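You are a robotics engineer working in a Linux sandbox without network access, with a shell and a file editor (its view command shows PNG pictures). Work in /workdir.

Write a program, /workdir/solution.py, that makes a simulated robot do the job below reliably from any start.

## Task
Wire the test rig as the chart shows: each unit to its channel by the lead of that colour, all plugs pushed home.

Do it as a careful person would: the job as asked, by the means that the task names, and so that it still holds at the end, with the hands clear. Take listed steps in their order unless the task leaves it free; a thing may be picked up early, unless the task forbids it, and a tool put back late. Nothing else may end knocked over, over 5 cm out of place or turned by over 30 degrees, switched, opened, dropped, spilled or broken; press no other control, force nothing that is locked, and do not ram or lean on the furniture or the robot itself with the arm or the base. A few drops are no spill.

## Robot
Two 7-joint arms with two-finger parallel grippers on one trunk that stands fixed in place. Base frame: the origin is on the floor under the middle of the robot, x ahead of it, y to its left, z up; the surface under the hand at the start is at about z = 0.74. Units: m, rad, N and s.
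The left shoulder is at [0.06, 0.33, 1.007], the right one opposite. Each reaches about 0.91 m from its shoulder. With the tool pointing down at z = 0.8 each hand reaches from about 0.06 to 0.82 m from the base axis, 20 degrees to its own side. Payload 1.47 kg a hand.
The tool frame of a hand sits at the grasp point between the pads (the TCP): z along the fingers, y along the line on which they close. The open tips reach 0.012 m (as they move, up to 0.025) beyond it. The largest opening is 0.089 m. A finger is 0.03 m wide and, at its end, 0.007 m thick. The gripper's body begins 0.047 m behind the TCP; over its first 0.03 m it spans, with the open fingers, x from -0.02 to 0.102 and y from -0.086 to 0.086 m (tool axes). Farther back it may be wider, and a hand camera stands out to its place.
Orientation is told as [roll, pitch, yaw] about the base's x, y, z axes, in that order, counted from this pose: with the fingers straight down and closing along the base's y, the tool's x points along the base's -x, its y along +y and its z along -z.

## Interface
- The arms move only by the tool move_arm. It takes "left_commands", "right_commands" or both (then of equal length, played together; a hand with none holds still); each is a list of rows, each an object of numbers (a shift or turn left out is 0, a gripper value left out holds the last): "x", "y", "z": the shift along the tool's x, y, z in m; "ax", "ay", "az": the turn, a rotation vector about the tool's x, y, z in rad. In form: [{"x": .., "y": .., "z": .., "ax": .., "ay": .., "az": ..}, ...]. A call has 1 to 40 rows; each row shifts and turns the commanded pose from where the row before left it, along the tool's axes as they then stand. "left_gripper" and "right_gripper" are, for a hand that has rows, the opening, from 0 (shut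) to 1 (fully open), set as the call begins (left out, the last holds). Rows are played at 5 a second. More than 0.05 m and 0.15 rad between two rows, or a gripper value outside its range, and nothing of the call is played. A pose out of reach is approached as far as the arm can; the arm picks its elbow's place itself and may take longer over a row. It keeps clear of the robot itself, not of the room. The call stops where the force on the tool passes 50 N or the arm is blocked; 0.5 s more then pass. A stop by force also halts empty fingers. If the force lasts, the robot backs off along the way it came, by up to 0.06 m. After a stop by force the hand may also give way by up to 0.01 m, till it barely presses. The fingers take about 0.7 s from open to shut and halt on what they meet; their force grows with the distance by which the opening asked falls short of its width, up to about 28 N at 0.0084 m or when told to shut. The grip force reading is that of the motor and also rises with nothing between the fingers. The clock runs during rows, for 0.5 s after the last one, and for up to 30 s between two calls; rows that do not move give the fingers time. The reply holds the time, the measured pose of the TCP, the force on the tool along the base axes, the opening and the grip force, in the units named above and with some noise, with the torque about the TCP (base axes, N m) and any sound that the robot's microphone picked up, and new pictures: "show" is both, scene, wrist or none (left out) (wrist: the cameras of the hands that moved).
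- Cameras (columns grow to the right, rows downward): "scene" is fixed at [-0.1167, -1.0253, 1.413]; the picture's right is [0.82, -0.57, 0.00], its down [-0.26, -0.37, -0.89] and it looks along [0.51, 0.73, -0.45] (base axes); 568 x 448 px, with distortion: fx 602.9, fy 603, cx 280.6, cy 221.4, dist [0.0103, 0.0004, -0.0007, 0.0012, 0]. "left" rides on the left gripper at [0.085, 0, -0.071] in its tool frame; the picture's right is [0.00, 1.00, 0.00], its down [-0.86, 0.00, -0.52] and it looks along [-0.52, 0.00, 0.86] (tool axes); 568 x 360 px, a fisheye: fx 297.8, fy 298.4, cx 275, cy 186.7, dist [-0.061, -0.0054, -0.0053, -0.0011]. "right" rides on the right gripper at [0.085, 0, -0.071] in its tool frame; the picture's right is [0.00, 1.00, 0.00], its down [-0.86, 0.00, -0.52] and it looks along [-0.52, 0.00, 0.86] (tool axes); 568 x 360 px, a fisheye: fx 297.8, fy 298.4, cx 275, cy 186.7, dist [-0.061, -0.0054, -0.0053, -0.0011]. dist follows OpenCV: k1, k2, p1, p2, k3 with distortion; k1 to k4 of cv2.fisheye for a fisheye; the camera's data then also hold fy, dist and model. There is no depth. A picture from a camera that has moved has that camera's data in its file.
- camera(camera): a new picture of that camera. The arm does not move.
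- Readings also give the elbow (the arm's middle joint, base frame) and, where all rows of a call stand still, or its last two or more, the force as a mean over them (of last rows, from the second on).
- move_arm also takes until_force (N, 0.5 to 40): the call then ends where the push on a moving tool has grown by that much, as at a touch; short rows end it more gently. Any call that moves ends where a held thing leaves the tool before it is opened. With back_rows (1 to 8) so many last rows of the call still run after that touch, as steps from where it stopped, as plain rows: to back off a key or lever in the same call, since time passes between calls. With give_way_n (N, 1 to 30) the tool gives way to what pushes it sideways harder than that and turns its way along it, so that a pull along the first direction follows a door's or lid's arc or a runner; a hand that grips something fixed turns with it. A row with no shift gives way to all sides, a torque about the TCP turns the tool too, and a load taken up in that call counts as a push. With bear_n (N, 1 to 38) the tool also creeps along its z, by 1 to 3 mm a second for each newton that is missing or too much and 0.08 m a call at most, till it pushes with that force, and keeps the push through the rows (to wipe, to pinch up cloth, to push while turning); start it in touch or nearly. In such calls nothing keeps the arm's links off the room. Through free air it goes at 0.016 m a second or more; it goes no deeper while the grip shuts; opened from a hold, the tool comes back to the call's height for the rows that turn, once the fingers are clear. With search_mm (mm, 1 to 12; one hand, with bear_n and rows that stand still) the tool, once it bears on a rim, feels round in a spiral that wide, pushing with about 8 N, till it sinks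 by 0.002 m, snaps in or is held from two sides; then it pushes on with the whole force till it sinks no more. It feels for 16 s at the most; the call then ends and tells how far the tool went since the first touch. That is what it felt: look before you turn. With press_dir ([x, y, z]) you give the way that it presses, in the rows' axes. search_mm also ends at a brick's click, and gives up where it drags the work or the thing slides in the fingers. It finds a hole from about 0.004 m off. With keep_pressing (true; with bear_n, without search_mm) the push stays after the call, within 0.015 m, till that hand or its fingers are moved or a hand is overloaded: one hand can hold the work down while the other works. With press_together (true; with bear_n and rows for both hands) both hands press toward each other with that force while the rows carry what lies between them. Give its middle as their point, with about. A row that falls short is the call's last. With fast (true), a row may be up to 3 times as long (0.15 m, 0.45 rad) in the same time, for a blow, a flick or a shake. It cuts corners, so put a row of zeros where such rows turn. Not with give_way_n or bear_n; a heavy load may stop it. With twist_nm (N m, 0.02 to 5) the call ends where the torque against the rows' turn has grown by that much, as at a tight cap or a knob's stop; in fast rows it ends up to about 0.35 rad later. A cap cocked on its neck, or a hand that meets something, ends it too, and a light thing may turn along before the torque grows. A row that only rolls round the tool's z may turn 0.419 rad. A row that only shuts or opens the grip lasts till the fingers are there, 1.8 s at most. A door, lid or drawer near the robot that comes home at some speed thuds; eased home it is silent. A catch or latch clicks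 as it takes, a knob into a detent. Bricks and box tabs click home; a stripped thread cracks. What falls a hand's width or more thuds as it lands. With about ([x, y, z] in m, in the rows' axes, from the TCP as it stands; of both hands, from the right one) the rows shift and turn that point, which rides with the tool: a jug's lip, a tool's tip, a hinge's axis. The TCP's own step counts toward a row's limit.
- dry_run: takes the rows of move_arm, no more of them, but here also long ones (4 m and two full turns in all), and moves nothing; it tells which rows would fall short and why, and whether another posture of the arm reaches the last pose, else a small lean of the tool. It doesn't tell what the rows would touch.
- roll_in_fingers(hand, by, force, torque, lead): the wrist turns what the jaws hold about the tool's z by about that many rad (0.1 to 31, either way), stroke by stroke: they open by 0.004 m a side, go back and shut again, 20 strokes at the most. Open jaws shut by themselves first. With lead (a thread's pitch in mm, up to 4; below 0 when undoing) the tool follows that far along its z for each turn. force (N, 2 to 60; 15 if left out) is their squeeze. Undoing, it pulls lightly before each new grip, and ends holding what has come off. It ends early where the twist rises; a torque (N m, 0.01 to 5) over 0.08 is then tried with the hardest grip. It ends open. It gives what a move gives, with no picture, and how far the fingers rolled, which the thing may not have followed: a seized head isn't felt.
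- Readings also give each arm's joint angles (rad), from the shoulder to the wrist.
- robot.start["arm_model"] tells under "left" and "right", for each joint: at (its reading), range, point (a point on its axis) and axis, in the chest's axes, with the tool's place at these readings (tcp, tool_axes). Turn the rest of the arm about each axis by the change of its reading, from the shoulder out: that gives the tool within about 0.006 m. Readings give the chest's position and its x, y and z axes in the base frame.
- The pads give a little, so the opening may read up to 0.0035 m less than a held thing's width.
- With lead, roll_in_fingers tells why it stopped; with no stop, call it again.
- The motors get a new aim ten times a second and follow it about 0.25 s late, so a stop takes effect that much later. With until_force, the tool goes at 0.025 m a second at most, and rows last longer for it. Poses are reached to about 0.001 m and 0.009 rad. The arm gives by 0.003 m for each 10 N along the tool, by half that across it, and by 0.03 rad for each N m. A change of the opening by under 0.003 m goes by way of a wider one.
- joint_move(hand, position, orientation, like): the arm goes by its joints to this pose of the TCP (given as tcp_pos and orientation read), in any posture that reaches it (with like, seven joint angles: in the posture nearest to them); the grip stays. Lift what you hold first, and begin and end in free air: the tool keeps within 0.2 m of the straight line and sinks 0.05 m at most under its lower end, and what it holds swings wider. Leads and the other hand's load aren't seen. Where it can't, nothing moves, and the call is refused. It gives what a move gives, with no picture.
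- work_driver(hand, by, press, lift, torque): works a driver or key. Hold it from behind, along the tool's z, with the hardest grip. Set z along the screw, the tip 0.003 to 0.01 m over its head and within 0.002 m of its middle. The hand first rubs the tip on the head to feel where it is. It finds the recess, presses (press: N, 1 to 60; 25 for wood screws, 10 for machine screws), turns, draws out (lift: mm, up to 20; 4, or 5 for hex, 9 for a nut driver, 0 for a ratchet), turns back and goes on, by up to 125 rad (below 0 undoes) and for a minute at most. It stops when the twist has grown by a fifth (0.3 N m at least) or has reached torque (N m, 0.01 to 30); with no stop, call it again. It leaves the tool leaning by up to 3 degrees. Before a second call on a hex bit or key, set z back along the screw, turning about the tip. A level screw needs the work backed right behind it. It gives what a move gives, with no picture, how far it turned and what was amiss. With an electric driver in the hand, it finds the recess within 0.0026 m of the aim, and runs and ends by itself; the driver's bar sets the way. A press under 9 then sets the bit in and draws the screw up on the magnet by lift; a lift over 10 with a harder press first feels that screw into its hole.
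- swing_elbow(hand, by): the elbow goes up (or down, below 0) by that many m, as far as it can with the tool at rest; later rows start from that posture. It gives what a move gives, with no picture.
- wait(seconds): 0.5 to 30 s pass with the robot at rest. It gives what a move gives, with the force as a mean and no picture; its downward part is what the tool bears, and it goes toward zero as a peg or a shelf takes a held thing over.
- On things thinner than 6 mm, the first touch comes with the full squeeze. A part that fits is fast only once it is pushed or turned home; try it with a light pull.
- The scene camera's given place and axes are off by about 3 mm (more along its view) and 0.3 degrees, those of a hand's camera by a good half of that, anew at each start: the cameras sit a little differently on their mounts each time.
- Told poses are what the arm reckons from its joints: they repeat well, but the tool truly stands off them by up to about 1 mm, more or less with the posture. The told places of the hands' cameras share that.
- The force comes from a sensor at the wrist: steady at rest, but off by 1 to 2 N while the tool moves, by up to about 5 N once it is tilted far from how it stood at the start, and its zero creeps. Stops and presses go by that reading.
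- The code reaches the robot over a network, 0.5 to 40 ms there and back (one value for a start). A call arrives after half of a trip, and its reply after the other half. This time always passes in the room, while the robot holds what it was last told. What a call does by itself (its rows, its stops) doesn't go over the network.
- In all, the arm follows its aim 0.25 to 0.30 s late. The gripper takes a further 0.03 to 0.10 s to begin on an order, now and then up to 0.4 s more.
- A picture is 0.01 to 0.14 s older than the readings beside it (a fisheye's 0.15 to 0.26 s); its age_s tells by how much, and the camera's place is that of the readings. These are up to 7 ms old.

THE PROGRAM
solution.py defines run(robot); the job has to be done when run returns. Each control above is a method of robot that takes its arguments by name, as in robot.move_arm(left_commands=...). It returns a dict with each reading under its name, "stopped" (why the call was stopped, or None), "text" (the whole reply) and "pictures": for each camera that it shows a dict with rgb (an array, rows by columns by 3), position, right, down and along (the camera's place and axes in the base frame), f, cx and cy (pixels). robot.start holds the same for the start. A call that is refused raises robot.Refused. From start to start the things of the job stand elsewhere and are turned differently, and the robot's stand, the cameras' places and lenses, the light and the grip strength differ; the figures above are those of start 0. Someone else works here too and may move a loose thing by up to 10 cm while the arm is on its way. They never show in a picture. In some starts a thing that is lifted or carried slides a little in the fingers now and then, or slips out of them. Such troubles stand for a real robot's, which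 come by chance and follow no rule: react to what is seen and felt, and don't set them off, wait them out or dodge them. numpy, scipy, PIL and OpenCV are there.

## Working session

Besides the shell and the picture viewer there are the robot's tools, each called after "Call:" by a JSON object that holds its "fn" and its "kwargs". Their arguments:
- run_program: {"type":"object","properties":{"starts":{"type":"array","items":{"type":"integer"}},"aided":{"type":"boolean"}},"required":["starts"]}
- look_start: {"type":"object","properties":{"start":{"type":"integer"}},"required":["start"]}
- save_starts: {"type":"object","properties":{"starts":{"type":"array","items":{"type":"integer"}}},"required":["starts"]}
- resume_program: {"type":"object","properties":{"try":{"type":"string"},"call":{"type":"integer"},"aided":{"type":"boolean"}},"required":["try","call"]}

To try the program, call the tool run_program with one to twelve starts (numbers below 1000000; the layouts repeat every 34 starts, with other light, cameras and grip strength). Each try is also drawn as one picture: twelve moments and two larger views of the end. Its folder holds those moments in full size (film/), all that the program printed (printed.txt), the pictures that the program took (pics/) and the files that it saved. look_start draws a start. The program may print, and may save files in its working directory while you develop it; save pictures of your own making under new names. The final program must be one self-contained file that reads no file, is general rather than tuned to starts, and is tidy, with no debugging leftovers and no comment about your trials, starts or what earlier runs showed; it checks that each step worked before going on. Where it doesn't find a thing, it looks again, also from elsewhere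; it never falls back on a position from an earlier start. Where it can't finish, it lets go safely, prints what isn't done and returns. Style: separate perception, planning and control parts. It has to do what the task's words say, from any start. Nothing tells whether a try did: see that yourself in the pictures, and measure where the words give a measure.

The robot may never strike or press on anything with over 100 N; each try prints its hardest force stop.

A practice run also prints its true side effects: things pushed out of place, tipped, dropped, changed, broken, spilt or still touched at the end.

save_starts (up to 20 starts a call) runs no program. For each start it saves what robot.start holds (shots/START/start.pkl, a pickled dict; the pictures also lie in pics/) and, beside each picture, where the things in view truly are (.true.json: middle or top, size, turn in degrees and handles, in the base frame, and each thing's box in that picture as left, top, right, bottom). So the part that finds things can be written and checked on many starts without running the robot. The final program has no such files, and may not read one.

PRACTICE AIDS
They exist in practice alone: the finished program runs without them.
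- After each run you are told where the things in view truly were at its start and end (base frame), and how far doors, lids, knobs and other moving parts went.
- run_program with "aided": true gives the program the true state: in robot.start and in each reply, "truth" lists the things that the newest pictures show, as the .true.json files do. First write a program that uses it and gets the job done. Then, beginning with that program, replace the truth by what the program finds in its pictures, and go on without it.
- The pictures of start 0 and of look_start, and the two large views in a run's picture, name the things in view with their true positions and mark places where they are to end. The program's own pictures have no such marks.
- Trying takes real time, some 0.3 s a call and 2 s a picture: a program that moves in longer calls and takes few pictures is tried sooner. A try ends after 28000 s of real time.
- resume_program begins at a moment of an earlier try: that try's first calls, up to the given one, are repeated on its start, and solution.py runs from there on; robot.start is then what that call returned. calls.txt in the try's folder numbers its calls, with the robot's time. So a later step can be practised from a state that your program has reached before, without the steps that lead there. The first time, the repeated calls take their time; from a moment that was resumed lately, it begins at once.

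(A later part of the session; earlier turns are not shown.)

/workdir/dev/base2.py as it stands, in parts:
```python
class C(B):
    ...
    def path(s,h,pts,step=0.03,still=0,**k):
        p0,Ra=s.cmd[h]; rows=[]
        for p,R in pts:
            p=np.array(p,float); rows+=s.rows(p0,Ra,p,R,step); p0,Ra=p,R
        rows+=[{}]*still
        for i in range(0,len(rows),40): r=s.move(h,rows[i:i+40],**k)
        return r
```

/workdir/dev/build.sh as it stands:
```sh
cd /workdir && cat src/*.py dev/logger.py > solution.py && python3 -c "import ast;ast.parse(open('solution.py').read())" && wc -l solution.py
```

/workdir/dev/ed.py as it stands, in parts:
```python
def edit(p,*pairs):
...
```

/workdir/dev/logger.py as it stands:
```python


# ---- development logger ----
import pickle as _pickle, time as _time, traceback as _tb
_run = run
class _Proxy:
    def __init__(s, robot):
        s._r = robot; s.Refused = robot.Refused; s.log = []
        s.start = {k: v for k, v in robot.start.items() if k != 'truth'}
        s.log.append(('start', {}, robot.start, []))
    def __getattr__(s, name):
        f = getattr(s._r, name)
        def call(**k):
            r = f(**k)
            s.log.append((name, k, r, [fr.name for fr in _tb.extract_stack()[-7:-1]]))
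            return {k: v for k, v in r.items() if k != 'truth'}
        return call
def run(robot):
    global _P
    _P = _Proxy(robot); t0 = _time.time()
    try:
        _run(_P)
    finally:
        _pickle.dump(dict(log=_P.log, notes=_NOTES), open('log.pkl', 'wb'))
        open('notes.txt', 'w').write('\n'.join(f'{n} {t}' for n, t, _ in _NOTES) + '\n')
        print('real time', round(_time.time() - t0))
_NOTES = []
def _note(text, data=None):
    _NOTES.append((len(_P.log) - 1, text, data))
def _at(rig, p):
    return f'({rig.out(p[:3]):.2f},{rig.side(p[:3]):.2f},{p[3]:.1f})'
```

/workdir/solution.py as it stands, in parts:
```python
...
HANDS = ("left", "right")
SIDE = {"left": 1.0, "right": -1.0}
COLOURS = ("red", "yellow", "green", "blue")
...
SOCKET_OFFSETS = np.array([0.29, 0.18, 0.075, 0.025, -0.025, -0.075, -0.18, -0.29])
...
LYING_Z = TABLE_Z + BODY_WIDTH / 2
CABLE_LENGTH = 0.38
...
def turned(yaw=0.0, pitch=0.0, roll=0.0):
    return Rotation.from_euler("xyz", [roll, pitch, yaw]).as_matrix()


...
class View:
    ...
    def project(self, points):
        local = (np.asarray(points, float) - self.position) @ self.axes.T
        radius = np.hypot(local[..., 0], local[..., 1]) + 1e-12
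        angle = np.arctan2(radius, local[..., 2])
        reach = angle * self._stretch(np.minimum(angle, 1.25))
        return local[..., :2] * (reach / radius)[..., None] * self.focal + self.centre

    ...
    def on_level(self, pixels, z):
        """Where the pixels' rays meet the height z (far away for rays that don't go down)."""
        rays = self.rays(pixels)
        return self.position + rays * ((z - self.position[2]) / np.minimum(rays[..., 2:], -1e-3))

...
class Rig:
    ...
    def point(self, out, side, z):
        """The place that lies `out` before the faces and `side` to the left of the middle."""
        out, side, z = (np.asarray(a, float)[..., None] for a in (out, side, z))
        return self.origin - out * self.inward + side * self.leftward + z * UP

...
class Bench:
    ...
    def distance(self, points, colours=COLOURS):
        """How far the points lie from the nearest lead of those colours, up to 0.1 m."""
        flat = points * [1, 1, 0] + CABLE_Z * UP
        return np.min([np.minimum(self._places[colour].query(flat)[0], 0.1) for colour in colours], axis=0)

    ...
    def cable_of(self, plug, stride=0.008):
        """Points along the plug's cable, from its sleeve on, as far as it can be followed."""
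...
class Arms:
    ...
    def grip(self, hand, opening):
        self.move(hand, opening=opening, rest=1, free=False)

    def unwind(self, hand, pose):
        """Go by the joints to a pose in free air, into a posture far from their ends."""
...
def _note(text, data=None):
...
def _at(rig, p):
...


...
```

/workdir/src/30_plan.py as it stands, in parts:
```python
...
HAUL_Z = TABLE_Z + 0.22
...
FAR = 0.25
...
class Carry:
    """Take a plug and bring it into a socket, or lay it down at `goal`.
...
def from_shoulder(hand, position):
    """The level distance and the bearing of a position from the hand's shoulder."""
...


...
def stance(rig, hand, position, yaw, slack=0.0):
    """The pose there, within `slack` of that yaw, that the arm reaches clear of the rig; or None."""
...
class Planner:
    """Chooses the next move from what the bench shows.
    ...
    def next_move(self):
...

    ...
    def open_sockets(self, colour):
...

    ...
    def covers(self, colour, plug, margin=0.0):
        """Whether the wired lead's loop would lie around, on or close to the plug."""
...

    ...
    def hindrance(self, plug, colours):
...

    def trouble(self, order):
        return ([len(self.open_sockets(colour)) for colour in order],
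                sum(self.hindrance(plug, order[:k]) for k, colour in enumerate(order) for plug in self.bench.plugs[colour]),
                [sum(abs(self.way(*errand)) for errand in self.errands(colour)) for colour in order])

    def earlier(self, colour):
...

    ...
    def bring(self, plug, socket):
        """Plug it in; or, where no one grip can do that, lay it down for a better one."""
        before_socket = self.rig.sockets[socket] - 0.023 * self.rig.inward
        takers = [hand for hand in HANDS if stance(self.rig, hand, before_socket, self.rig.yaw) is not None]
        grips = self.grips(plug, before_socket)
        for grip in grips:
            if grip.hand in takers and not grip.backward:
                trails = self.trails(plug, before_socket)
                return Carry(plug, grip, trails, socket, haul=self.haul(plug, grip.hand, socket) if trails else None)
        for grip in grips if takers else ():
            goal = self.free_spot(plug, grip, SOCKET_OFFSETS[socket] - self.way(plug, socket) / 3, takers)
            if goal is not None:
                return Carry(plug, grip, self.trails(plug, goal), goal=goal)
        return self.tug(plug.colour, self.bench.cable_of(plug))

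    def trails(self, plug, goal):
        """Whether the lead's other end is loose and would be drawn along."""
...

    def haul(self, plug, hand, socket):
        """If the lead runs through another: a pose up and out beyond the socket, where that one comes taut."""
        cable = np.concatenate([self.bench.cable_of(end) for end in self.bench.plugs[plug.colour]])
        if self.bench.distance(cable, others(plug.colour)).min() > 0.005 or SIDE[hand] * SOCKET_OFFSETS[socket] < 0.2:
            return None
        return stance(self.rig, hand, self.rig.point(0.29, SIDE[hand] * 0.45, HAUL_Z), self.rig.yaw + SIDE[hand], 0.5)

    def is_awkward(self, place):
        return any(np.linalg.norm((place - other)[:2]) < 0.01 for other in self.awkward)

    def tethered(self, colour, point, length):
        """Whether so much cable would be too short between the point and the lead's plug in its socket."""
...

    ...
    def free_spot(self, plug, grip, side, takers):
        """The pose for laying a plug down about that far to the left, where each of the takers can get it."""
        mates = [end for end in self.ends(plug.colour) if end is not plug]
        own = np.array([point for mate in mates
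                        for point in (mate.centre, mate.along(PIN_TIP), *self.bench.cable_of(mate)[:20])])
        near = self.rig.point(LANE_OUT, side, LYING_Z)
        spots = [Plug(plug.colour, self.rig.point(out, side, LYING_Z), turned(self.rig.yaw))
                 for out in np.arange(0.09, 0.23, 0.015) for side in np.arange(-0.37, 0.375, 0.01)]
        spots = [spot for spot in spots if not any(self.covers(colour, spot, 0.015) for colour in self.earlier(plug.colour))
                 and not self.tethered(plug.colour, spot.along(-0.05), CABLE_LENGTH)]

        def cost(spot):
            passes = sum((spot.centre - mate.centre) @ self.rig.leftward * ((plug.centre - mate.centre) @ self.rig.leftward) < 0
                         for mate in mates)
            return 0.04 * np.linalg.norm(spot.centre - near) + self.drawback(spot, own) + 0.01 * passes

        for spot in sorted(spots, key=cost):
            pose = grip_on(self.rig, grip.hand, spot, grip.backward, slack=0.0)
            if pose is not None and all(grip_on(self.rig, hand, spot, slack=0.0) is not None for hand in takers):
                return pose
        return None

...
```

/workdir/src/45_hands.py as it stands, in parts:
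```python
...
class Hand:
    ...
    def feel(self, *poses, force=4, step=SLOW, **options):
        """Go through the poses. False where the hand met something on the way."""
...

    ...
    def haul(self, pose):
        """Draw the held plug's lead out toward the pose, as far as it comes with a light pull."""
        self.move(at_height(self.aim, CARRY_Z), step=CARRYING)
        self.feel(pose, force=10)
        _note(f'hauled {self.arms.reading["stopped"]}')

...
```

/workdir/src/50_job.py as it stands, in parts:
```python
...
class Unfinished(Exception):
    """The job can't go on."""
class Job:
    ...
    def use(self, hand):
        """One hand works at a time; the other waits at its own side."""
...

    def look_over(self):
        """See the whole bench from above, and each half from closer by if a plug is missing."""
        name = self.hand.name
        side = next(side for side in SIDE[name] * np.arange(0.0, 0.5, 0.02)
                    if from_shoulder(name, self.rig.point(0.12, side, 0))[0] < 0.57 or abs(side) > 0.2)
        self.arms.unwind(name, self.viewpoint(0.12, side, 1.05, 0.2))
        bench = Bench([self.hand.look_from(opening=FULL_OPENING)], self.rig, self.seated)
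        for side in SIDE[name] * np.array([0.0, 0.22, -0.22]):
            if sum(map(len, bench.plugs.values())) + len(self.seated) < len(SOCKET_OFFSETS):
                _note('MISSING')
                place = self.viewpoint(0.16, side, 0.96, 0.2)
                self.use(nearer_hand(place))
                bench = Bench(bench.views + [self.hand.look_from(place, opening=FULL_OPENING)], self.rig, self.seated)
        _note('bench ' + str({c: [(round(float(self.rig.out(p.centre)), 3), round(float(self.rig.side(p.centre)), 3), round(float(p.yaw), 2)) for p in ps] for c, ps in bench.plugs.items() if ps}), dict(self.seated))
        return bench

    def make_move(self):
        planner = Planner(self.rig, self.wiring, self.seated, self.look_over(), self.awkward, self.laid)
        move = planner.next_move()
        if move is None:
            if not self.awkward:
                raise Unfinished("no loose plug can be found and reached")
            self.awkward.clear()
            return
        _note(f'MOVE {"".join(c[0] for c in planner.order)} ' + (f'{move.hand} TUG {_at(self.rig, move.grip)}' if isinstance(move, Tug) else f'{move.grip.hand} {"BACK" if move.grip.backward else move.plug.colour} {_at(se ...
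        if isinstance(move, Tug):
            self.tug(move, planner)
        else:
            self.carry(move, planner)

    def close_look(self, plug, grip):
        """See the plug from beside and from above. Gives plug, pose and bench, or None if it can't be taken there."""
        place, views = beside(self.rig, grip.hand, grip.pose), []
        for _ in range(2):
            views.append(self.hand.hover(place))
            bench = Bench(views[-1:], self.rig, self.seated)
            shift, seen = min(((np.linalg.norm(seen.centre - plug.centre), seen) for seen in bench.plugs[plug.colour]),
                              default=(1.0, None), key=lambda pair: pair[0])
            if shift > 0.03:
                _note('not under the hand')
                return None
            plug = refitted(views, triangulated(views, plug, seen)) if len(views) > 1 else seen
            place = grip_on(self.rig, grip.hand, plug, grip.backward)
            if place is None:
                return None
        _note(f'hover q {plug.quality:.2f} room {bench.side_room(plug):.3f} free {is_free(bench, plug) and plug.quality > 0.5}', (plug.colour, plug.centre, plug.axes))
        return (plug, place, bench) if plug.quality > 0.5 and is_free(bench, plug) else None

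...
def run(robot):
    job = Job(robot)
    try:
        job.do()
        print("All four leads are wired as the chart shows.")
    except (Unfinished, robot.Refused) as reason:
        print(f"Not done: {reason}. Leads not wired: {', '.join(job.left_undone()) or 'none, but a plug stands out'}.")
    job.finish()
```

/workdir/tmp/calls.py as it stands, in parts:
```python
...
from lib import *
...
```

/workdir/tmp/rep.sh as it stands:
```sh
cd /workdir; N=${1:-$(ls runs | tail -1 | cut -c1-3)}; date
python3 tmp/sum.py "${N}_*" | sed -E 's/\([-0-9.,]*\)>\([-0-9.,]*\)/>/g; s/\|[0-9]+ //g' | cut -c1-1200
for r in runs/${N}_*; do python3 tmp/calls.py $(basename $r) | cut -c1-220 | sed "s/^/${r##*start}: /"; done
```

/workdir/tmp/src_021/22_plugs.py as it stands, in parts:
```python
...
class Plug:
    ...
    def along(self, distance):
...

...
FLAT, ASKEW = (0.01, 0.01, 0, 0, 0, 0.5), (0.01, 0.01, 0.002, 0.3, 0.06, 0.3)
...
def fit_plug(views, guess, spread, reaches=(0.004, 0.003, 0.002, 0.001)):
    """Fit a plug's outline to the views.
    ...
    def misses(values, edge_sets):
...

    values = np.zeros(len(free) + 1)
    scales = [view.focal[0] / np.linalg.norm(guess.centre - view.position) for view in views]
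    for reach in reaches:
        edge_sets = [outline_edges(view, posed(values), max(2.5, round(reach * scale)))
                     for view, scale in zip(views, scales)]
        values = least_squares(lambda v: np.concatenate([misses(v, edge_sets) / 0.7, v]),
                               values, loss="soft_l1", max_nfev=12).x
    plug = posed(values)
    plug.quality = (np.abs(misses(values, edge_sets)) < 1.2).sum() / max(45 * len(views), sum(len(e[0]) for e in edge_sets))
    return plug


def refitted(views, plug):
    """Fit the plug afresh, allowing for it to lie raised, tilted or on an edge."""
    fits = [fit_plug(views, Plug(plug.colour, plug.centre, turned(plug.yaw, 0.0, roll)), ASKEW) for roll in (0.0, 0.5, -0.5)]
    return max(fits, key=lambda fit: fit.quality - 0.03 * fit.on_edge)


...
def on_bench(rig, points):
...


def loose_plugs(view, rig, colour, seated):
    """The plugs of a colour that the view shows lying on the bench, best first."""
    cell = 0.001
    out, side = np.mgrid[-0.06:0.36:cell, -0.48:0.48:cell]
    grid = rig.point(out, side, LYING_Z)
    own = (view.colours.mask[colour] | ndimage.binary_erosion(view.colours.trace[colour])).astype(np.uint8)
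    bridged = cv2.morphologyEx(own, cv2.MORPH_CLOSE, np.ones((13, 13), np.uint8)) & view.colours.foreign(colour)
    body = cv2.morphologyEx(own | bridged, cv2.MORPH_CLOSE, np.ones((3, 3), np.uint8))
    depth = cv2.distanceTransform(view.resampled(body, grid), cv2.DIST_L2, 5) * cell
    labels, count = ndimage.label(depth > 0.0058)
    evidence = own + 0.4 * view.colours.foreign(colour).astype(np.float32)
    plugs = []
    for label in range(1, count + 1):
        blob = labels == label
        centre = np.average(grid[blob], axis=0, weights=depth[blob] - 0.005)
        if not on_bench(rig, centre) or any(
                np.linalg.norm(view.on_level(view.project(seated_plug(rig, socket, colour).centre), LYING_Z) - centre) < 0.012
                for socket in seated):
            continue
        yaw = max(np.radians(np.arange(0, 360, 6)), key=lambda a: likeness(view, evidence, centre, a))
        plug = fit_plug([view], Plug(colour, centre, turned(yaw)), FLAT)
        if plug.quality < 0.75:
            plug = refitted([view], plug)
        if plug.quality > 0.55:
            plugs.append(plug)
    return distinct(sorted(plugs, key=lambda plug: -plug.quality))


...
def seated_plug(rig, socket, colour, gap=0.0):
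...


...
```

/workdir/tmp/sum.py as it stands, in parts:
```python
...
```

View /workdir/tmp/a.png

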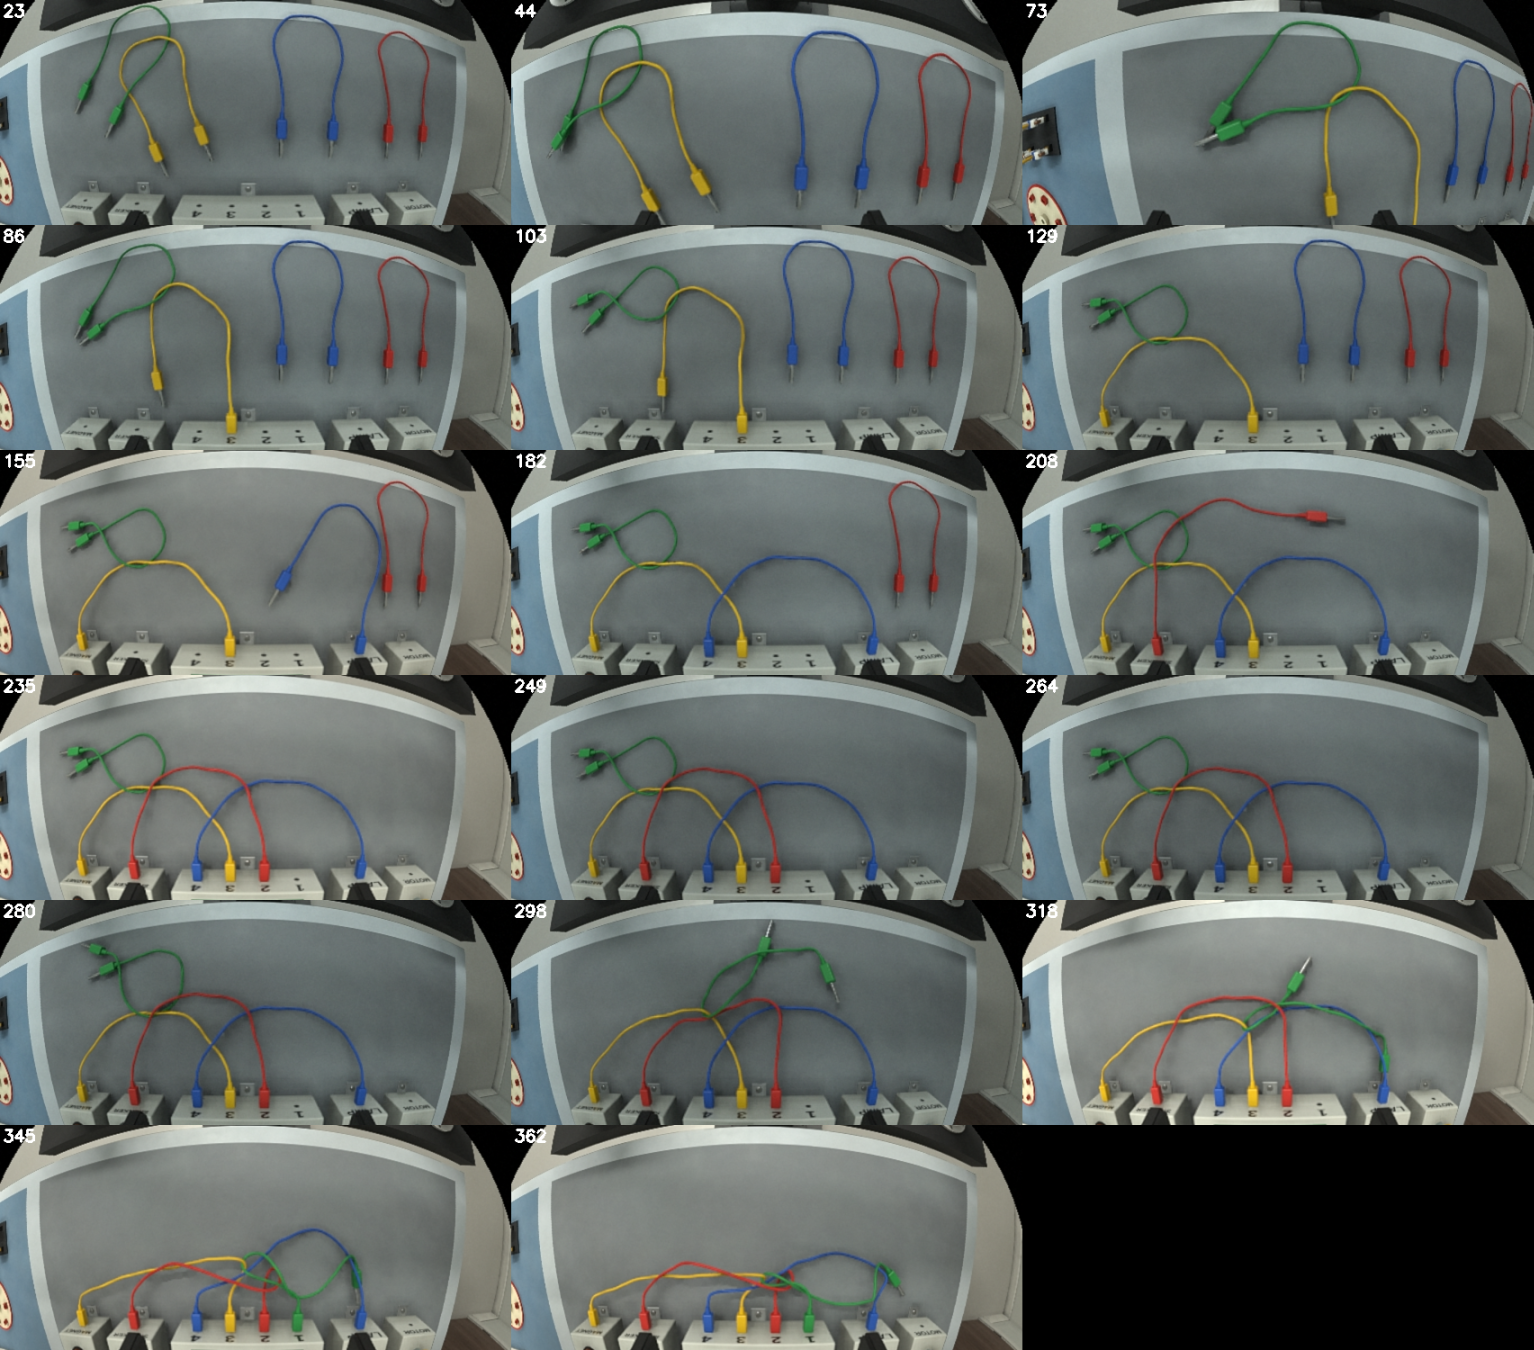

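```bash
cd /workdir && python3 - <<'E'
import sys; sys.path.insert(0,'dev')
from ed import edit
edit('30_plan.py',
'''                trails = self.trails(plug, before_socket)
                return Carry(plug, grip, trails, socket, haul=self.haul(plug, grip.hand, socket) if trails else None)
''','''                return Carry(plug, grip, self.trails(plug, before_socket), socket,
                             haul=self.haul(plug.colour, grip.hand, socket))
''',
('    def haul(self, plug, hand, socket):','    def is_awkward'),'''    def is_caught(self, colour):
        """Whether the lead has both plugs loose and runs over or under a wired one."""
        wired = [other for other in COLOURS if not self.open_sockets(other)]
        return bool(wired) and len(self.open_sockets(colour)) == 2 and any(
            self.bench.distance(self.bench.cable_of(plug), wired).min() < 0.005 for plug in self.bench.plugs[colour])

    def haul(self, colour, hand, socket):
        """For a caught lead: a pose up and out beyond its socket, at which the wired ones come taut and let it go."""
        if SIDE[hand] * SOCKET_OFFSETS[socket] < FAR or not self.is_caught(colour):
            return None
        return stance(self.rig, hand, self.rig.point(0.29, SIDE[hand] * 0.45, HAUL_Z), self.rig.yaw + SIDE[hand], 0.5)

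''',
'''        return ([len(self.open_sockets(colour)) for colour in order],
                sum(self.hindrance(plug, order[:k]) for k, colour in enumerate(order) for plug in self.bench.plugs[colour]),
''','''        return ([len(self.open_sockets(colour)) for colour in order],
                sum(self.hindrance(plug, order[:k]) for k, colour in enumerate(order)
                    for plug in self.bench.plugs[colour]),
''',
'''        spots = [spot for spot in spots if not any(self.covers(colour, spot, 0.015) for colour in self.earlier(plug.colour))
                 and not self.tethered(plug.colour, spot.along(-0.05), CABLE_LENGTH)]

        def cost(spot):
            passes = sum((spot.centre - mate.centre) @ self.rig.leftward * ((plug.centre - mate.centre) @ self.rig.leftward) < 0
                         for mate in mates)
''','''        spots = [spot for spot in spots if not self.tethered(plug.colour, spot.along(-0.05), CABLE_LENGTH)
                 and not any(self.covers(colour, spot, 0.015) for colour in self.earlier(plug.colour))]

        def cost(spot):
            right, left = sorted(self.rig.side(place) for place in (spot.centre, plug.centre))
            passes = sum(right < self.rig.side(mate.centre) < left for mate in mates)
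''')
edit('45_hands.py','self.feel(pose, force=10)','self.feel(pose, force=12)')
edit('22_plugs.py',
'''    plug.quality = (np.abs(misses(values, edge_sets)) < 1.2).sum() / max(45 * len(views), sum(len(e[0]) for e in edge_sets))
''','''    sought = max(45 * len(views), sum(len(edge_set[0]) for edge_set in edge_sets))
    plug.quality = (np.abs(misses(values, edge_sets)) < 1.2).sum() / sought
''',
'''    fits = [fit_plug(views, Plug(plug.colour, plug.centre, turned(plug.yaw, 0.0, roll)), ASKEW) for roll in (0.0, 0.5, -0.5)]
''','''    fits = [fit_plug(views, Plug(plug.colour, plug.centre, turned(plug.yaw, 0.0, roll)), ASKEW)
            for roll in (0.0, 0.5, -0.5)]
''',
'''    plugs = []
    for label in range(1, count + 1):
''','''    taken = [view.on_level(view.project(seated_plug(rig, socket, colour).centre), LYING_Z) for socket in seated]
    plugs = []
    for label in range(1, count + 1):
''',
('        if not on_bench(rig, centre) or any(','            continue\n        yaw'),
'''        if not on_bench(rig, centre) or any(np.linalg.norm(place - centre) < 0.012 for place in taken):
''')
edit('50_job.py',
('    def look_over(self):','        self.arms.unwind(name'),'''    def look_over(self, aside):
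        """See the whole bench from above, and each half from closer by if a plug is missing."""
        if aside:
            self.use(max(HANDS, key=lambda hand: SIDE[hand] * aside))
        name = self.hand.name
        side = next(side for side in SIDE[name] * np.arange(abs(aside), 0.5, 0.02)
                    if from_shoulder(name, self.rig.point(0.12, side, 0))[0] < 0.57 or abs(side) > 0.2)
''',
('    def make_move(self):','    def close_look'),'''    def make_move(self):
        for aside in (0.0, 0.18, -0.18):
            planner = Planner(self.rig, self.wiring, self.seated, self.look_over(aside), self.awkward, self.laid)
            move = planner.next_move()
            if move is not None:
                _note(f'MOVE {"".join(c[0] for c in planner.order)} ' + (f'{move.hand} TUG {_at(self.rig, move.grip)}' if isinstance(move, Tug) else f'{move.grip.hand} {"BACK" if move.grip.backward else move.plug.colour} {_at(self.rig, move.grip.pose)}') + f' -> {move.socket if move.goal is None else _at(self.rig, move.goal)}')
                return (self.tug if isinstance(move, Tug) else self.carry)(move, planner)
            _note('NO MOVE')
            self.awkward.clear()
        raise Unfinished("no loose plug can be found and reached")

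''',
'    except (Unfinished, robot.Refused) as reason:','    except (Unfinished, robot.Refused, ValueError) as reason:')
E
cat dev/final.sh; sh dev/final.sh; awk 'length>120{print FILENAME": "FNR": "length}' solution.py; python3 -m pyflakes solution.py 2>&1 | head; python3 - <<'E'
import re,ast
s=open('/workdir/solution.py').read(); t=ast.parse(s)
names=set()
for n in ast.walk(t):
    if isinstance(n,(ast.FunctionDef,ast.ClassDef)): names.add(n.name)
for n in t.body:
    if isinstance(n,ast.Assign):
        for x in ast.walk(n.targets[0]):
            if isinstance(x,ast.Name): names.add(x.id)
print([n for n in names if len(re.findall(r'\b'+n+r'\b',s))<2])
E
python3 tmp/plan.py 025_start1026 298 | cut -c1-50
```

```text
cd /workdir && cat src/*.py | grep -v '^ *_note(' > solution.py && python3 -c "import ast;ast.parse(open('solution.py').read())" && wc -l solution.py && ! grep -n '_note\|[^a-z]_at(' solution.py
1443 solution.py
python3.13: No module named pyflakes
[]
298 8 ('green', Grip(hand='left', pose=array([0.30
```

```bash
cd /workdir && sh dev/build.sh; cat > tmp/check.py <<'E'
"""Reads pasted end positions? no: summarises the last gaps from notes."""
E
rm tmp/check.py
```

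```text
1498 solution.py
```

Call:
{"fn": "run_program", "kwargs": {"starts": [2046,2051,2063,2068,2059,2070,2080,2097]}}

```text
start 2046: the program ran to its end; ended at 780 s after 499 calls; force stops 0; side effects: none; picture: runs/026_start2046/film.png
truly, at the start (base frame, m): red lead middle [0.283, 0.226, 0.743]; red plug middle [0.402, 0.273, 0.747], turned -87.0 degrees; red plug middle [0.406, 0.193, 0.747], turned -87.0 degrees; blue lead middle [0.285, 0.05, 0.743]; blue plug middle [0.406, 0.09, 0.747], turned -90.0 degrees; blue plug middle [0.406, 0.01, 0.747], turned -90.0 degrees; yellow lead middle [0.313, -0.184, 0.744]; yellow plug middle [0.414, -0.106, 0.747], turned -71.0 degrees; yellow plug middle [0.44, -0.182, 0.747], turned -71.0 degrees; green lead middle [0.254, -0.22, 0.743]; green plug middle [0.374, -0.258, 0.748], turned -126.0 degrees; green plug middle [0.327, -0.323, 0.747], turned -126.0 degrees; wiring chart middle [0.762, -0.108, 0.873], turned -92.0 degrees
truly, at the end (base frame, m): red lead middle [0.39, -0.118, 0.764]; red plug middle [0.502, -0.015, 0.78], turned -90.0 degrees; red plug middle [0.502, -0.22, 0.78], turned -90.0 degrees; blue lead middle [0.42, 0.03, 0.761]; blue plug middle [0.502, 0.14, 0.78], turned -90.0 degrees; blue plug middle [0.502, -0.115, 0.78], turned -90.0 degrees; yellow lead middle [0.448, -0.156, 0.775]; yellow plug middle [0.502, -0.064, 0.78], turned -91.0 degrees; yellow plug middle [0.502, -0.329, 0.78], turned -92.0 degrees; green lead middle [0.448, 0.089, 0.776]; green plug middle [0.502, 0.25, 0.78], turned -95.0 degrees; green plug middle [0.502, 0.035, 0.78], turned 90.0 degrees; pony middle [0.297, -0.624, 0.787], turned -90.0 degrees; pony middle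 [0.347, -0.624, 0.787], turned -90.0 degrees; pony middle [0.297, -0.69, 0.787], turned -90.0 degrees; pony middle [0.347, -0.69, 0.787], turned -90.0 degrees
All four leads are wired as the chart shows.
real time 1404

start 2051: the program ran to its end; ended at 561 s after 349 calls; force stops 0; side effects: none; picture: runs/026_start2051/film.png
truly, at the start (base frame, m): red lead middle [0.269, 0.235, 0.743]; red plug middle [0.393, 0.261, 0.747], turned -96.0 degrees; red plug middle [0.384, 0.181, 0.747], turned -96.0 degrees; blue lead middle [0.277, 0.03, 0.743]; blue plug middle [0.356, 0.129, 0.747], turned -57.0 degrees; blue plug middle [0.4, 0.062, 0.747], turned -57.0 degrees; yellow lead middle [0.339, -0.114, 0.744]; yellow plug middle [0.413, -0.01, 0.747], turned -53.0 degrees; yellow plug middle [0.46, -0.074, 0.747], turned -54.0 degrees; green lead middle [0.304, -0.17, 0.743]; green plug middle [0.43, -0.154, 0.748], turned -101.0 degrees; green plug middle [0.415, -0.233, 0.747], turned -101.0 degrees; wiring chart middle [0.769, 0.041, 0.873], turned -93.0 degrees
truly, at the end (base frame, m): red lead middle [0.391, -0.067, 0.758]; red plug middle [0.502, 0.035, 0.78], turned -90.0 degrees; red plug middle [0.502, -0.17, 0.78], turned -90.0 degrees; blue lead middle [0.416, 0.089, 0.758]; blue plug middle [0.502, 0.19, 0.78], turned -90.0 degrees; blue plug middle [0.502, -0.065, 0.78], turned -91.0 degrees; yellow lead middle [0.404, -0.144, 0.756]; yellow plug middle [0.502, -0.015, 0.78], turned -90.0 degrees; yellow plug middle [0.502, -0.28, 0.78], turned -90.0 degrees; green lead middle [0.398, 0.178, 0.777]; green plug middle [0.502, 0.085, 0.78], turned 90.0 degrees; green plug middle [0.502, 0.3, 0.78], turned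 -132.0 degrees; pony middle [0.297, -0.574, 0.787], turned -90.0 degrees; pony middle [0.347, -0.574, 0.787], turned -90.0 degrees; pony middle [0.297, -0.64, 0.787], turned -90.0 degrees; pony middle [0.347, -0.64, 0.787], turned -90.0 degrees
All four leads are wired as the chart shows.
real time 1135

start 2063: the program ran to its end; ended at 511 s after 330 calls; force stops 1, the hardest at 51 N; side effects: none; picture: runs/026_start2063/film.png
truly, at the start (base frame, m): red lead middle [0.301, 0.167, 0.743]; red plug middle [0.377, 0.269, 0.747], turned -55.0 degrees; red plug middle [0.422, 0.203, 0.747], turned -57.0 degrees; blue lead middle [0.3, 0.103, 0.745]; blue plug middle [0.42, 0.137, 0.748], turned -95.0 degrees; blue plug middle [0.42, 0.057, 0.747], turned -91.0 degrees; yellow lead middle [0.316, -0.114, 0.744]; yellow plug middle [0.385, -0.005, 0.747], turned -52.0 degrees; yellow plug middle [0.437, -0.073, 0.747], turned -52.0 degrees; green lead middle [0.279, -0.123, 0.743]; green plug middle [0.393, -0.166, 0.747], turned -127.0 degrees; green plug middle [0.35, -0.233, 0.747], turned -129.0 degrees; wiring chart middle [0.763, 0.04, 0.873], turned -86.0 degrees
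truly, at the end (base frame, m): red lead middle [0.395, -0.048, 0.765]; red plug middle [0.502, 0.035, 0.78], turned -90.0 degrees; red plug middle [0.502, -0.17, 0.78], turned -90.0 degrees; blue lead middle [0.419, 0.08, 0.764]; blue plug middle [0.502, 0.19, 0.78], turned -90.0 degrees; blue plug middle [0.502, -0.065, 0.78], turned -90.0 degrees; yellow lead middle [0.444, -0.107, 0.774]; yellow plug middle [0.502, -0.015, 0.78], turned -91.0 degrees; yellow plug middle [0.502, -0.279, 0.78], turned -91.0 degrees; green lead middle [0.438, 0.144, 0.769]; green plug middle [0.502, 0.085, 0.78], turned 91.0 degrees; green plug middle [0.502, 0.3, 0.78], turned -102.0 degrees; pony middle [0.297, -0.574, 0.787], turned -90.0 degrees; pony middle [0.347, -0.574, 0.787], turned -90.0 degrees; pony middle [0.297, -0.64, 0.787], turned -90.0 degrees; pony middle [0.347, -0.64, 0.787], turned -90.0 degrees
All four leads are wired as the chart shows.
real time 1150

start 2068: the program ran to its end; ended at 540 s after 355 calls; force stops 0; side effects: rig green lead is still touched; picture: runs/026_start2068/film.png
truly, at the start (base frame, m): red lead middle [0.286, 0.173, 0.743]; red plug middle [0.385, 0.255, 0.747], turned -70.0 degrees; red plug middle [0.41, 0.179, 0.748], turned -66.0 degrees; blue lead middle [0.309, 0.113, 0.744]; blue plug middle [0.434, 0.132, 0.747], turned -99.0 degrees; blue plug middle [0.421, 0.053, 0.747], turned -99.0 degrees; yellow lead middle [0.253, -0.082, 0.743]; yellow plug middle [0.361, -0.015, 0.747], turned -76.0 degrees; yellow plug middle [0.381, -0.093, 0.747], turned -78.0 degrees; green lead middle [0.238, -0.134, 0.745]; green plug middle [0.358, -0.172, 0.748], turned -126.0 degrees; green plug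 middle [0.313, -0.239, 0.747], turned -124.0 degrees; wiring chart middle [0.734, 0.142, 0.873], turned -92.0 degrees
truly, at the end (base frame, m): red lead middle [0.406, -0.036, 0.761]; red plug middle [0.502, 0.035, 0.78], turned -90.0 degrees; red plug middle [0.502, -0.17, 0.78], turned -92.0 degrees; blue lead middle [0.406, 0.059, 0.758]; blue plug middle [0.502, 0.19, 0.78], turned -90.0 degrees; blue plug middle [0.502, -0.065, 0.78], turned -91.0 degrees; yellow lead middle [0.404, -0.151, 0.756]; yellow plug middle [0.502, -0.015, 0.78], turned -90.0 degrees; yellow plug middle [0.502, -0.28, 0.78], turned -90.0 degrees; green lead middle [0.19, -0.271, 0.743]; green plug middle [0.294, -0.273, 0.748], turned -105.0 degrees; green plug middle [0.307, -0.236, 0.747], turned -62.0 degrees; pony middle [0.297, -0.574, 0.787], turned -90.0 degrees; pony middle [0.347, -0.574, 0.787], turned -90.0 degrees; pony middle [0.297, -0.64, 0.787], turned -90.0 degrees; pony middle [0.347, -0.64, 0.787], turned -90.0 degrees
Not done: no loose plug can be found and reached. Leads not wired: green.
real time 1554

start 2059: the program ran to its end; ended at 434 s after 291 calls; force stops 0; side effects: none; picture: runs/026_start2059/film.png
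truly, at the start (base frame, m): red lead middle [0.241, 0.214, 0.743]; red plug middle [0.369, 0.212, 0.747], turned -109.0 degrees; red plug middle [0.342, 0.136, 0.747], turned -109.0 degrees; blue lead middle [0.303, 0.069, 0.743]; blue plug middle [0.43, 0.083, 0.747], turned -102.0 degrees; blue plug middle [0.413, 0.005, 0.747], turned -102.0 degrees; yellow lead middle [0.276, -0.184, 0.743]; yellow plug middle [0.364, -0.093, 0.747], turned -62.0 degrees; yellow plug middle [0.401, -0.163, 0.747], turned -62.0 degrees; green lead middle [0.243, -0.306, 0.743]; green plug middle [0.339, -0.223, 0.747], turned -64.0 degrees; green plug middle [0.369, -0.296, 0.747], turned -68.0 degrees; wiring chart middle [0.757, -0.027, 0.873], turned -89.0 degrees
truly, at the end (base frame, m): red lead middle [0.391, -0.117, 0.758]; red plug middle [0.502, -0.015, 0.78], turned -90.0 degrees; red plug middle [0.502, -0.22, 0.78], turned -90.0 degrees; blue lead middle [0.401, 0.013, 0.758]; blue plug middle [0.502, 0.14, 0.78], turned -90.0 degrees; blue plug middle [0.502, -0.115, 0.78], turned -90.0 degrees; yellow lead middle [0.403, -0.197, 0.757]; yellow plug middle [0.502, -0.065, 0.78], turned -90.0 degrees; yellow plug middle [0.502, -0.33, 0.78], turned -90.0 degrees; green lead middle [0.393, 0.143, 0.758]; green plug middle [0.502, 0.25, 0.78], turned -90.0 degrees; green plug middle [0.502, 0.035, 0.78], turned -90.0 degrees; pony middle [0.297, -0.624, 0.787], turned -90.0 degrees; pony middle [0.347, -0.624, 0.787], turned -90.0 degrees; pony middle [0.297, -0.69, 0.787], turned -90.0 degrees; pony middle [0.347, -0.69, 0.787], turned -90.0 degrees
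All four leads are wired as the chart shows.
real time 1058

start 2070: the program ran to its end; ended at 439 s after 295 calls; force stops 0; side effects: none; picture: runs/026_start2070/film.png
truly, at the start (base frame, m): red lead middle [0.333, 0.183, 0.743]; red plug middle [0.452, 0.227, 0.747], turned -88.0 degrees; red plug middle [0.455, 0.148, 0.747], turned -88.0 degrees; blue lead middle [0.353, -0.001, 0.743]; blue plug middle [0.479, 0.009, 0.747], turned -104.0 degrees; blue plug middle [0.46, -0.069, 0.747], turned -104.0 degrees; yellow lead middle [0.369, -0.208, 0.743]; yellow plug middle [0.486, -0.159, 0.747], turned -86.0 degrees; yellow plug middle [0.493, -0.238, 0.747], turned -85.0 degrees; green lead middle [0.342, -0.28, 0.744]; green plug middle [0.47, -0.297, 0.748], turned -112.0 degrees; green plug middle [0.434, -0.36, 0.747], turned -115.0 degrees; pony middle [0.397, -0.674, 0.787], turned -90.0 degrees; pony middle [0.347, -0.674, 0.787], turned -90.0 degrees
truly, at the end (base frame, m): red lead middle [0.441, -0.167, 0.758]; red plug middle [0.552, -0.065, 0.78], turned -90.0 degrees; red plug middle [0.552, -0.27, 0.78], turned -90.0 degrees; blue lead middle [0.451, -0.036, 0.758]; blue plug middle [0.552, 0.09, 0.78], turned -90.0 degrees; blue plug middle [0.552, -0.165, 0.78], turned -90.0 degrees; yellow lead middle [0.453, -0.247, 0.757]; yellow plug middle [0.552, -0.115, 0.78], turned -90.0 degrees; yellow plug middle [0.552, -0.38, 0.78], turned -90.0 degrees; green lead middle [0.443, 0.093, 0.758]; green plug middle [0.552, 0.2, 0.78], turned -90.0 degrees; green plug middle [0.552, -0.015, 0.78], turned -90.0 degrees; pony middle [0.347, -0.674, 0.787], turned -90.0 degrees; pony middle [0.397, -0.674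, 0.787], turned -90.0 degrees; pony middle [0.347, -0.74, 0.787], turned -90.0 degrees; pony middle [0.397, -0.74, 0.787], turned -90.0 degrees
All four leads are wired as the chart shows.
real time 738

start 2080: the program ran to its end; ended at 1316 s after 826 calls; force stops 0; side effects: none; picture: runs/026_start2080/film.png
truly, at the start (base frame, m): red lead middle [0.284, 0.226, 0.743]; red plug middle [0.402, 0.273, 0.747], turned -87.0 degrees; red plug middle [0.406, 0.193, 0.747], turned -87.0 degrees; blue lead middle [0.285, 0.05, 0.743]; blue plug middle [0.406, 0.089, 0.747], turned -90.0 degrees; blue plug middle [0.406, 0.009, 0.747], turned -90.0 degrees; yellow lead middle [0.313, -0.184, 0.744]; yellow plug middle [0.414, -0.107, 0.747], turned -71.0 degrees; yellow plug middle [0.44, -0.182, 0.747], turned -71.0 degrees; green lead middle [0.253, -0.22, 0.743]; green plug middle [0.374, -0.259, 0.748], turned -126.0 degrees; green plug middle [0.327, -0.323, 0.747], turned -126.0 degrees; wiring chart middle [0.762, -0.108, 0.873], turned -92.0 degrees
truly, at the end (base frame, m): red lead middle [0.409, -0.085, 0.767]; red plug middle [0.502, -0.015, 0.78], turned -90.0 degrees; red plug middle [0.502, -0.22, 0.78], turned -90.0 degrees; blue lead middle [0.415, 0.038, 0.762]; blue plug middle [0.501, 0.14, 0.78], turned -90.0 degrees; blue plug middle [0.502, -0.115, 0.78], turned -90.0 degrees; yellow lead middle [0.431, -0.164, 0.758]; yellow plug middle [0.502, -0.065, 0.78], turned -90.0 degrees; yellow plug middle [0.501, -0.33, 0.78], turned -91.0 degrees; green lead middle [0.417, 0.12, 0.762]; green plug middle [0.502, 0.25, 0.78], turned -115.0 degrees; green plug middle [0.441, -0.065, 0.749], turned 30.0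 degrees; pony middle [0.297, -0.624, 0.787], turned -90.0 degrees; pony middle [0.347, -0.624, 0.787], turned -90.0 degrees; pony middle [0.297, -0.69, 0.787], turned -90.0 degrees; pony middle [0.347, -0.69, 0.787], turned -90.0 degrees
Not done: it didn't work in many tries. Leads not wired: green.
real time 2345

start 2097: the program ran to its end; ended at 1024 s after 639 calls; force stops 0; side effects: none; picture: runs/026_start2097/film.png
truly, at the start (base frame, m): red lead middle [0.301, 0.167, 0.743]; red plug middle [0.377, 0.269, 0.747], turned -55.0 degrees; red plug middle [0.422, 0.203, 0.747], turned -57.0 degrees; blue lead middle [0.3, 0.103, 0.745]; blue plug middle [0.42, 0.137, 0.748], turned -95.0 degrees; blue plug middle [0.42, 0.057, 0.747], turned -91.0 degrees; yellow lead middle [0.316, -0.114, 0.744]; yellow plug middle [0.385, -0.005, 0.747], turned -52.0 degrees; yellow plug middle [0.437, -0.073, 0.747], turned -52.0 degrees; green lead middle [0.279, -0.123, 0.743]; green plug middle [0.393, -0.166, 0.747], turned -127.0 degrees; green plug middle [0.35, -0.233, 0.747], turned -129.0 degrees
truly, at the end (base frame, m): red lead middle [0.399, -0.044, 0.757]; red plug middle [0.502, 0.035, 0.78], turned -90.0 degrees; red plug middle [0.502, -0.17, 0.78], turned -90.0 degrees; blue lead middle [0.401, 0.066, 0.756]; blue plug middle [0.502, 0.19, 0.78], turned -90.0 degrees; blue plug middle [0.502, -0.065, 0.78], turned -90.0 degrees; yellow lead middle [0.406, -0.14, 0.756]; yellow plug middle [0.502, -0.015, 0.78], turned -90.0 degrees; yellow plug middle [0.502, -0.28, 0.78], turned -90.0 degrees; green lead middle [0.428, 0.155, 0.768]; green plug middle [0.502, 0.3, 0.78], turned -104.0 degrees; green plug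 middle [0.502, 0.085, 0.78], turned 90.0 degrees; pony middle [0.297, -0.574, 0.787], turned -90.0 degrees; pony middle [0.347, -0.574, 0.787], turned -90.0 degrees; pony middle [0.297, -0.64, 0.787], turned -90.0 degrees; pony middle [0.347, -0.64, 0.787], turned -90.0 degrees
All four leads are wired as the chart shows.
real time 1975
```

```bash
cd /workdir && sh tmp/rep.sh
```

```text
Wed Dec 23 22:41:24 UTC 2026
026_start2046 Rg> Ry4 [pushed depth 0.0204  force [-32.4  -0.7   3.4]] [gap 4 0.0113 q 0.99] [REGRIP 0.01128363044879325] [MISSING] [MISSING] [MISSING] Ry7 [touch 0.0028] [searched 0.0192] Lb1 Rb5 [touch 0.0031] [searched 0.0233] Rr6 Lr3 RT> [tug caught False 0.0175] RT> [tug caught False 0.0] [MISSING] [MISSING] [MISSING] Rg2 [hover q 0.85 room 0.007 free False] [MISSING] [MISSING] [MISSING] RT> [tug caught True 0.0023] [tug dragged True None] RT> [tug caught False 0.0] [MISSING] [MISSING] RT> [tug caught False 0.0] [MISSING] [MISSING] [MISSING] Rg2 [closed False opening 0.0328 z 0.7791 raised 0.0014 pre 0.033] [MISSING] [MISSING] [MISSING] RT> [tug caught False 0.0] RT> RT> [tug caught True 0.0035] [tug dragged True None] RT> [tug caught True 0.0059] [tug dragged True None] Rg> Rg2 Lg0 [touch 0.0015] [searched 0.0184]
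026_start2051 Rg> Rg> Ry4 Rg> Ry7 [touch 0.0009] [searched 0.0254] Lr> Lb1 Rb5 Lr6 Lr3 Rg> Lg0 [closed True opening 0.0203 z 0.7686 raised 0.0013 pre 0.033] [touch 0.0008] [searched 0.0184] LT> [tug caught True 0.0029] [tug dragged False stopped in row 26 (left hand): the force on the tool chan] Rg2 [slide back]
026_start2059 Rg> Rg> Ry4 Ry7 Lb1 Rb5 Rr6 Rr3 Rg> Lg0 Rg2
026_start2063 Rg> Rg> Ry4 [touch 0.0016] [searched 0.0247] Ry7 Lr> Lb1 Rb5 Lr6 Lr3 Rg> Lg0 [pushed depth 0.0157  force [-31.3  -0.1   2.7]] [gap 0 0.0154 q 0.90] [REGRIP 0.01541782741712147] Rg2 [slide back] [touch -0.0001] [searched 0.0168] [gap 6 0.0016 q 0.96]
026_start2068 Rg> [MISSING] [MISSING] Ry4 [MISSING] [MISSING] Ry7 [MISSING] [MISSING] Lr> [MISSING] [MISSING] [MISSING] Lb1 [MISSING] [MISSING] [MISSING] Rb5 [MISSING] [MISSING] Lr3 [MISSING] [MISSING] [MISSING] Rr6 [closed False opening 0.0152 z 0.7712 raised 0.0042 pre 0.033] [MISSING] [MISSING] LT> [tug caught True 0.003] [tug dragged True None] [MISSING] [MISSING] [MISSING] Rr6 [touch 0.0011] [searched 0.0192] [MISSING] [MISSING] [NO MOVE] RT> [tug caught False 0.0175] [MISSING] [MISSING] [NO MOVE] [MISSING] [MISSING] [MISSING] [NO MOVE] [NO MOVE]
026_start2070 Rg> Rg> Ry4 Ry7 Lb1 Rb5 Rr6 Lr3 Rg> Lg0 Rg2
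026_start2080 Rg> Ry4 [MISSING] Ry7 Lb1 Rb5 Rr6 Lr3 RT> [tug caught True 0.0029] [tug dragged True None] Rg> [closed True opening 0.0203 z 0.7692 raised 0.0021 pre 0.033] Lg0 [touch -0.0006] [searched 0.0187] Rg2 [closed False opening 0.0148 z 0.7716 raised 0.0035 pre 0.033] RT> [tug caught True 0.0029] [tug dragged False stopped in row 21 (right hand): the force on the tool cha] LT> [tug caught True 0.0029] [tug dragged False stopped in row 16 (left hand): the force on the tool chan] Lg2 [closed False opening 0.0152 z 0.7705 raised 0.0035 pre 0.033] LT> [tug caught True 0.0029] [tug dragged False stopped in row 18 (left hand): the force on the tool chan] LT> [tug caught True 0.0029] [tug dragged False stopped in row 14 (left hand): the force on the tool chan] LT> [tug caught True 0.0032] [tug dragged False stopped in row 16 (left hand): the force on the tool chan] Lg2 [closed False opening 0.0152 z 0.7706 raised 0.0035 pre 0.033] LT> [tug caught True 0.0029] [tug dragged False stopped in row 13 (left hand): the force on the tool chan] [MISSING] [MISSING] LT> [tug caught True 0.0029] [tug dragged False stopped in row 16 (left hand): the force on the tool chan] [NO MOVE] LT> [tug ca
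026_start2097 Rg> Rg> Rg> Ry4 [MISSING] [MISSING] [MISSING] Ry7 [touch 0.0006] [searched 0.0182] Lr> Lb1 [MISSING] Rb5 [MISSING] Lr6 [touch 0.0024] [searched 0.0189] Lr3 RT> [tug caught False 0.0175] RT> [tug caught False 0.0183] RT> [tug caught False 0.0] [MISSING] [MISSING] [MISSING] Rg2 [hover q 0.84 room 0.007 free False] [MISSING] [MISSING] [MISSING] RT> [tug caught True 0.0031] [tug dragged True None] RT> [tug caught False 0.0179] RT> [tug caught False 0.0] [MISSING] [MISSING] RT> [tug caught True 0.0031] [tug dragged True None] RT> [tug caught False 0.0179] [MISSING] [MISSING] RT> [tug caught False 0.0179] [MISSING] [MISSING] RT> [tug caught True 0.0031] [tug dragged True None] RT> [tug caught False 0.0179] RT> [tug caught False 0.0175] RT> [tug caught True 0.0027] [tug dragged True None] Rg> Lg0 [slide back] [pushed depth 0.0110  force [-30.9  -0.4   3.9]] [INSERT FAILED opening 0.0152] Lg2 [closed True opening 0.0062 z 0.7809 raised 0.0035 pre 0.033] Rg2 [touch 0.0030] [searched 0.0121] [pushed depth 0.0194  force [-27.5  -3.    2.4]] [gap 2 0.0106 q 0.99] [REGRIP 0.010617537072826132] Lg0
2051: 305 489.5 move_ left tug/feel [0.4034, 0.2102, 0.7887] [1.3, -4.2, 0.1] 0.0029 stopped in row 26 (left hand): the force on the tool changed by as much as was asked; the commanded pose now lies on the row's line, as far a
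2063: 76 118.9 move_ right connect/let_go [0.4915, -0.0169, 0.8099] [-0.5, -0.3, -0.5] 0.0281 stopped in row 4 (right hand): the force on the tool passed its limit at 51 N (the readings are from after the stop); the commanded 
2080: 287 437.9 move_ right tug/feel [0.4007, 0.0466, 0.7846] [0.9, -6.2, -0.5] 0.0029 stopped in row 21 (right hand): the force on the tool changed by as much as was asked; the commanded pose now lies on the row's line, as fa
2080: 305 468.3 move_ left tug/feel [0.4146, 0.0936, 0.7896] [0.9, -5.8, -0.1] 0.0029 stopped in row 16 (left hand): the force on the tool changed by as much as was asked; the commanded pose now lies on the row's line, as far 
2080: 337 516.8 move_ left tug/feel [0.4212, 0.111, 0.79] [0.3, -6.1, -0.1] 0.0029 stopped in row 18 (left hand): the force on the tool changed by as much as was asked; the commanded pose now lies on the row's line, as far alo
2080: 354 543.3 move_ left tug/feel [0.3969, 0.0981, 0.7931] [1.2, -5.9, -0.1] 0.0029 stopped in row 14 (left hand): the force on the tool changed by as much as was asked; the commanded pose now lies on the row's line, as far 
2080: 371 571.1 move_ left tug/feel [0.4109, 0.1342, 0.7975] [0.5, -5.6, -0.2] 0.0032 stopped in row 16 (left hand): the force on the tool changed by as much as was asked; the commanded pose now lies on the row's line, as far 
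2080: 403 621.6 move_ left tug/feel [0.3979, 0.1151, 0.7918] [1.2, -6.3, -0.1] 0.0029 stopped in row 13 (left hand): the force on the tool changed by as much as was asked; the commanded pose now lies on the row's line, as far 
2080: 426 660.6 move_ left tug/feel [0.4029, 0.1555, 0.7948] [0.9, -5.8, -0.1] 0.0029 stopped in row 16 (left hand): the force on the tool changed by as much as was asked; the commanded pose now lies on the row's line, as far 
2080: 447 692.9 move_ left tug/feel [0.3953, 0.1045, 0.7857] [1.0, -5.9, 0.2] 0.0029 stopped in row 13 (left hand): the force on the tool changed by as much as was asked; the commanded pose now lies on the row's line, as far a
2080: 451 699.2 move_ left let_go/feel [0.3982, 0.1057, 0.8597] [3.8, 0.1, -3.7] 0.0276 stopped in row 5 (left hand): the force on the tool changed by as much as was asked; the commanded pose now lies on the row's line, as far
2080: 466 724.2 move_ left tug/feel [0.3908, 0.055, 0.7822] [1.4, -4.2, 0.1] 0.0032 stopped in row 10 (left hand): the force on the tool changed by as much as was asked; the commanded pose now lies on the row's line, as far al
2080: 502 783.9 move_ left tug/feel [0.4052, 0.1273, 0.7892] [1.9, -6.7, 0.0] 0.0029 stopped in row 13 (left hand): the force on the tool changed by as much as was asked; the commanded pose now lies on the row's line, as far a
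2080: 506 790.3 move_ left let_go/feel [0.4052, 0.1269, 0.8555] [-0.1, 0.3, -0.5] 0.0279 stopped in row 5 (left hand): the force on the tool changed by as much as was asked; the commanded pose now lies on the row's line, as fa
2080: 525 821.8 move_ left tug/feel [0.4031, 0.1426, 0.8018] [1.5, -4.9, -0.4] 0.0032 stopped in row 12 (left hand): the force on the tool changed by as much as was asked; the commanded pose now lies on the row's line, as far 
2080: 546 856.9 move_ left tug/feel [0.3991, 0.1712, 0.798] [1.4, -6.3, -0.2] 0.0032 stopped in row 17 (left hand): the force on the tool changed by as much as was asked; the commanded pose now lies on the row's line, as far a
2080: 681 1094.1 move_ left tug/feel [0.4114, 0.1721, 0.7973] [1.0, -5.8, -0.1] 0.0032 stopped in row 15 (left hand): the force on the tool changed by as much as was asked; the commanded pose now lies on the row's line, as far
2080: 682 1095.3 move_ left tug/feel [0.4121, 0.17, 0.7915] [0.8, -4.1, -0.1] 0.0032 stopped in row 4 (left hand): the force on the tool changed by as much as was asked; the commanded pose now lies on the row's line, as far al
```

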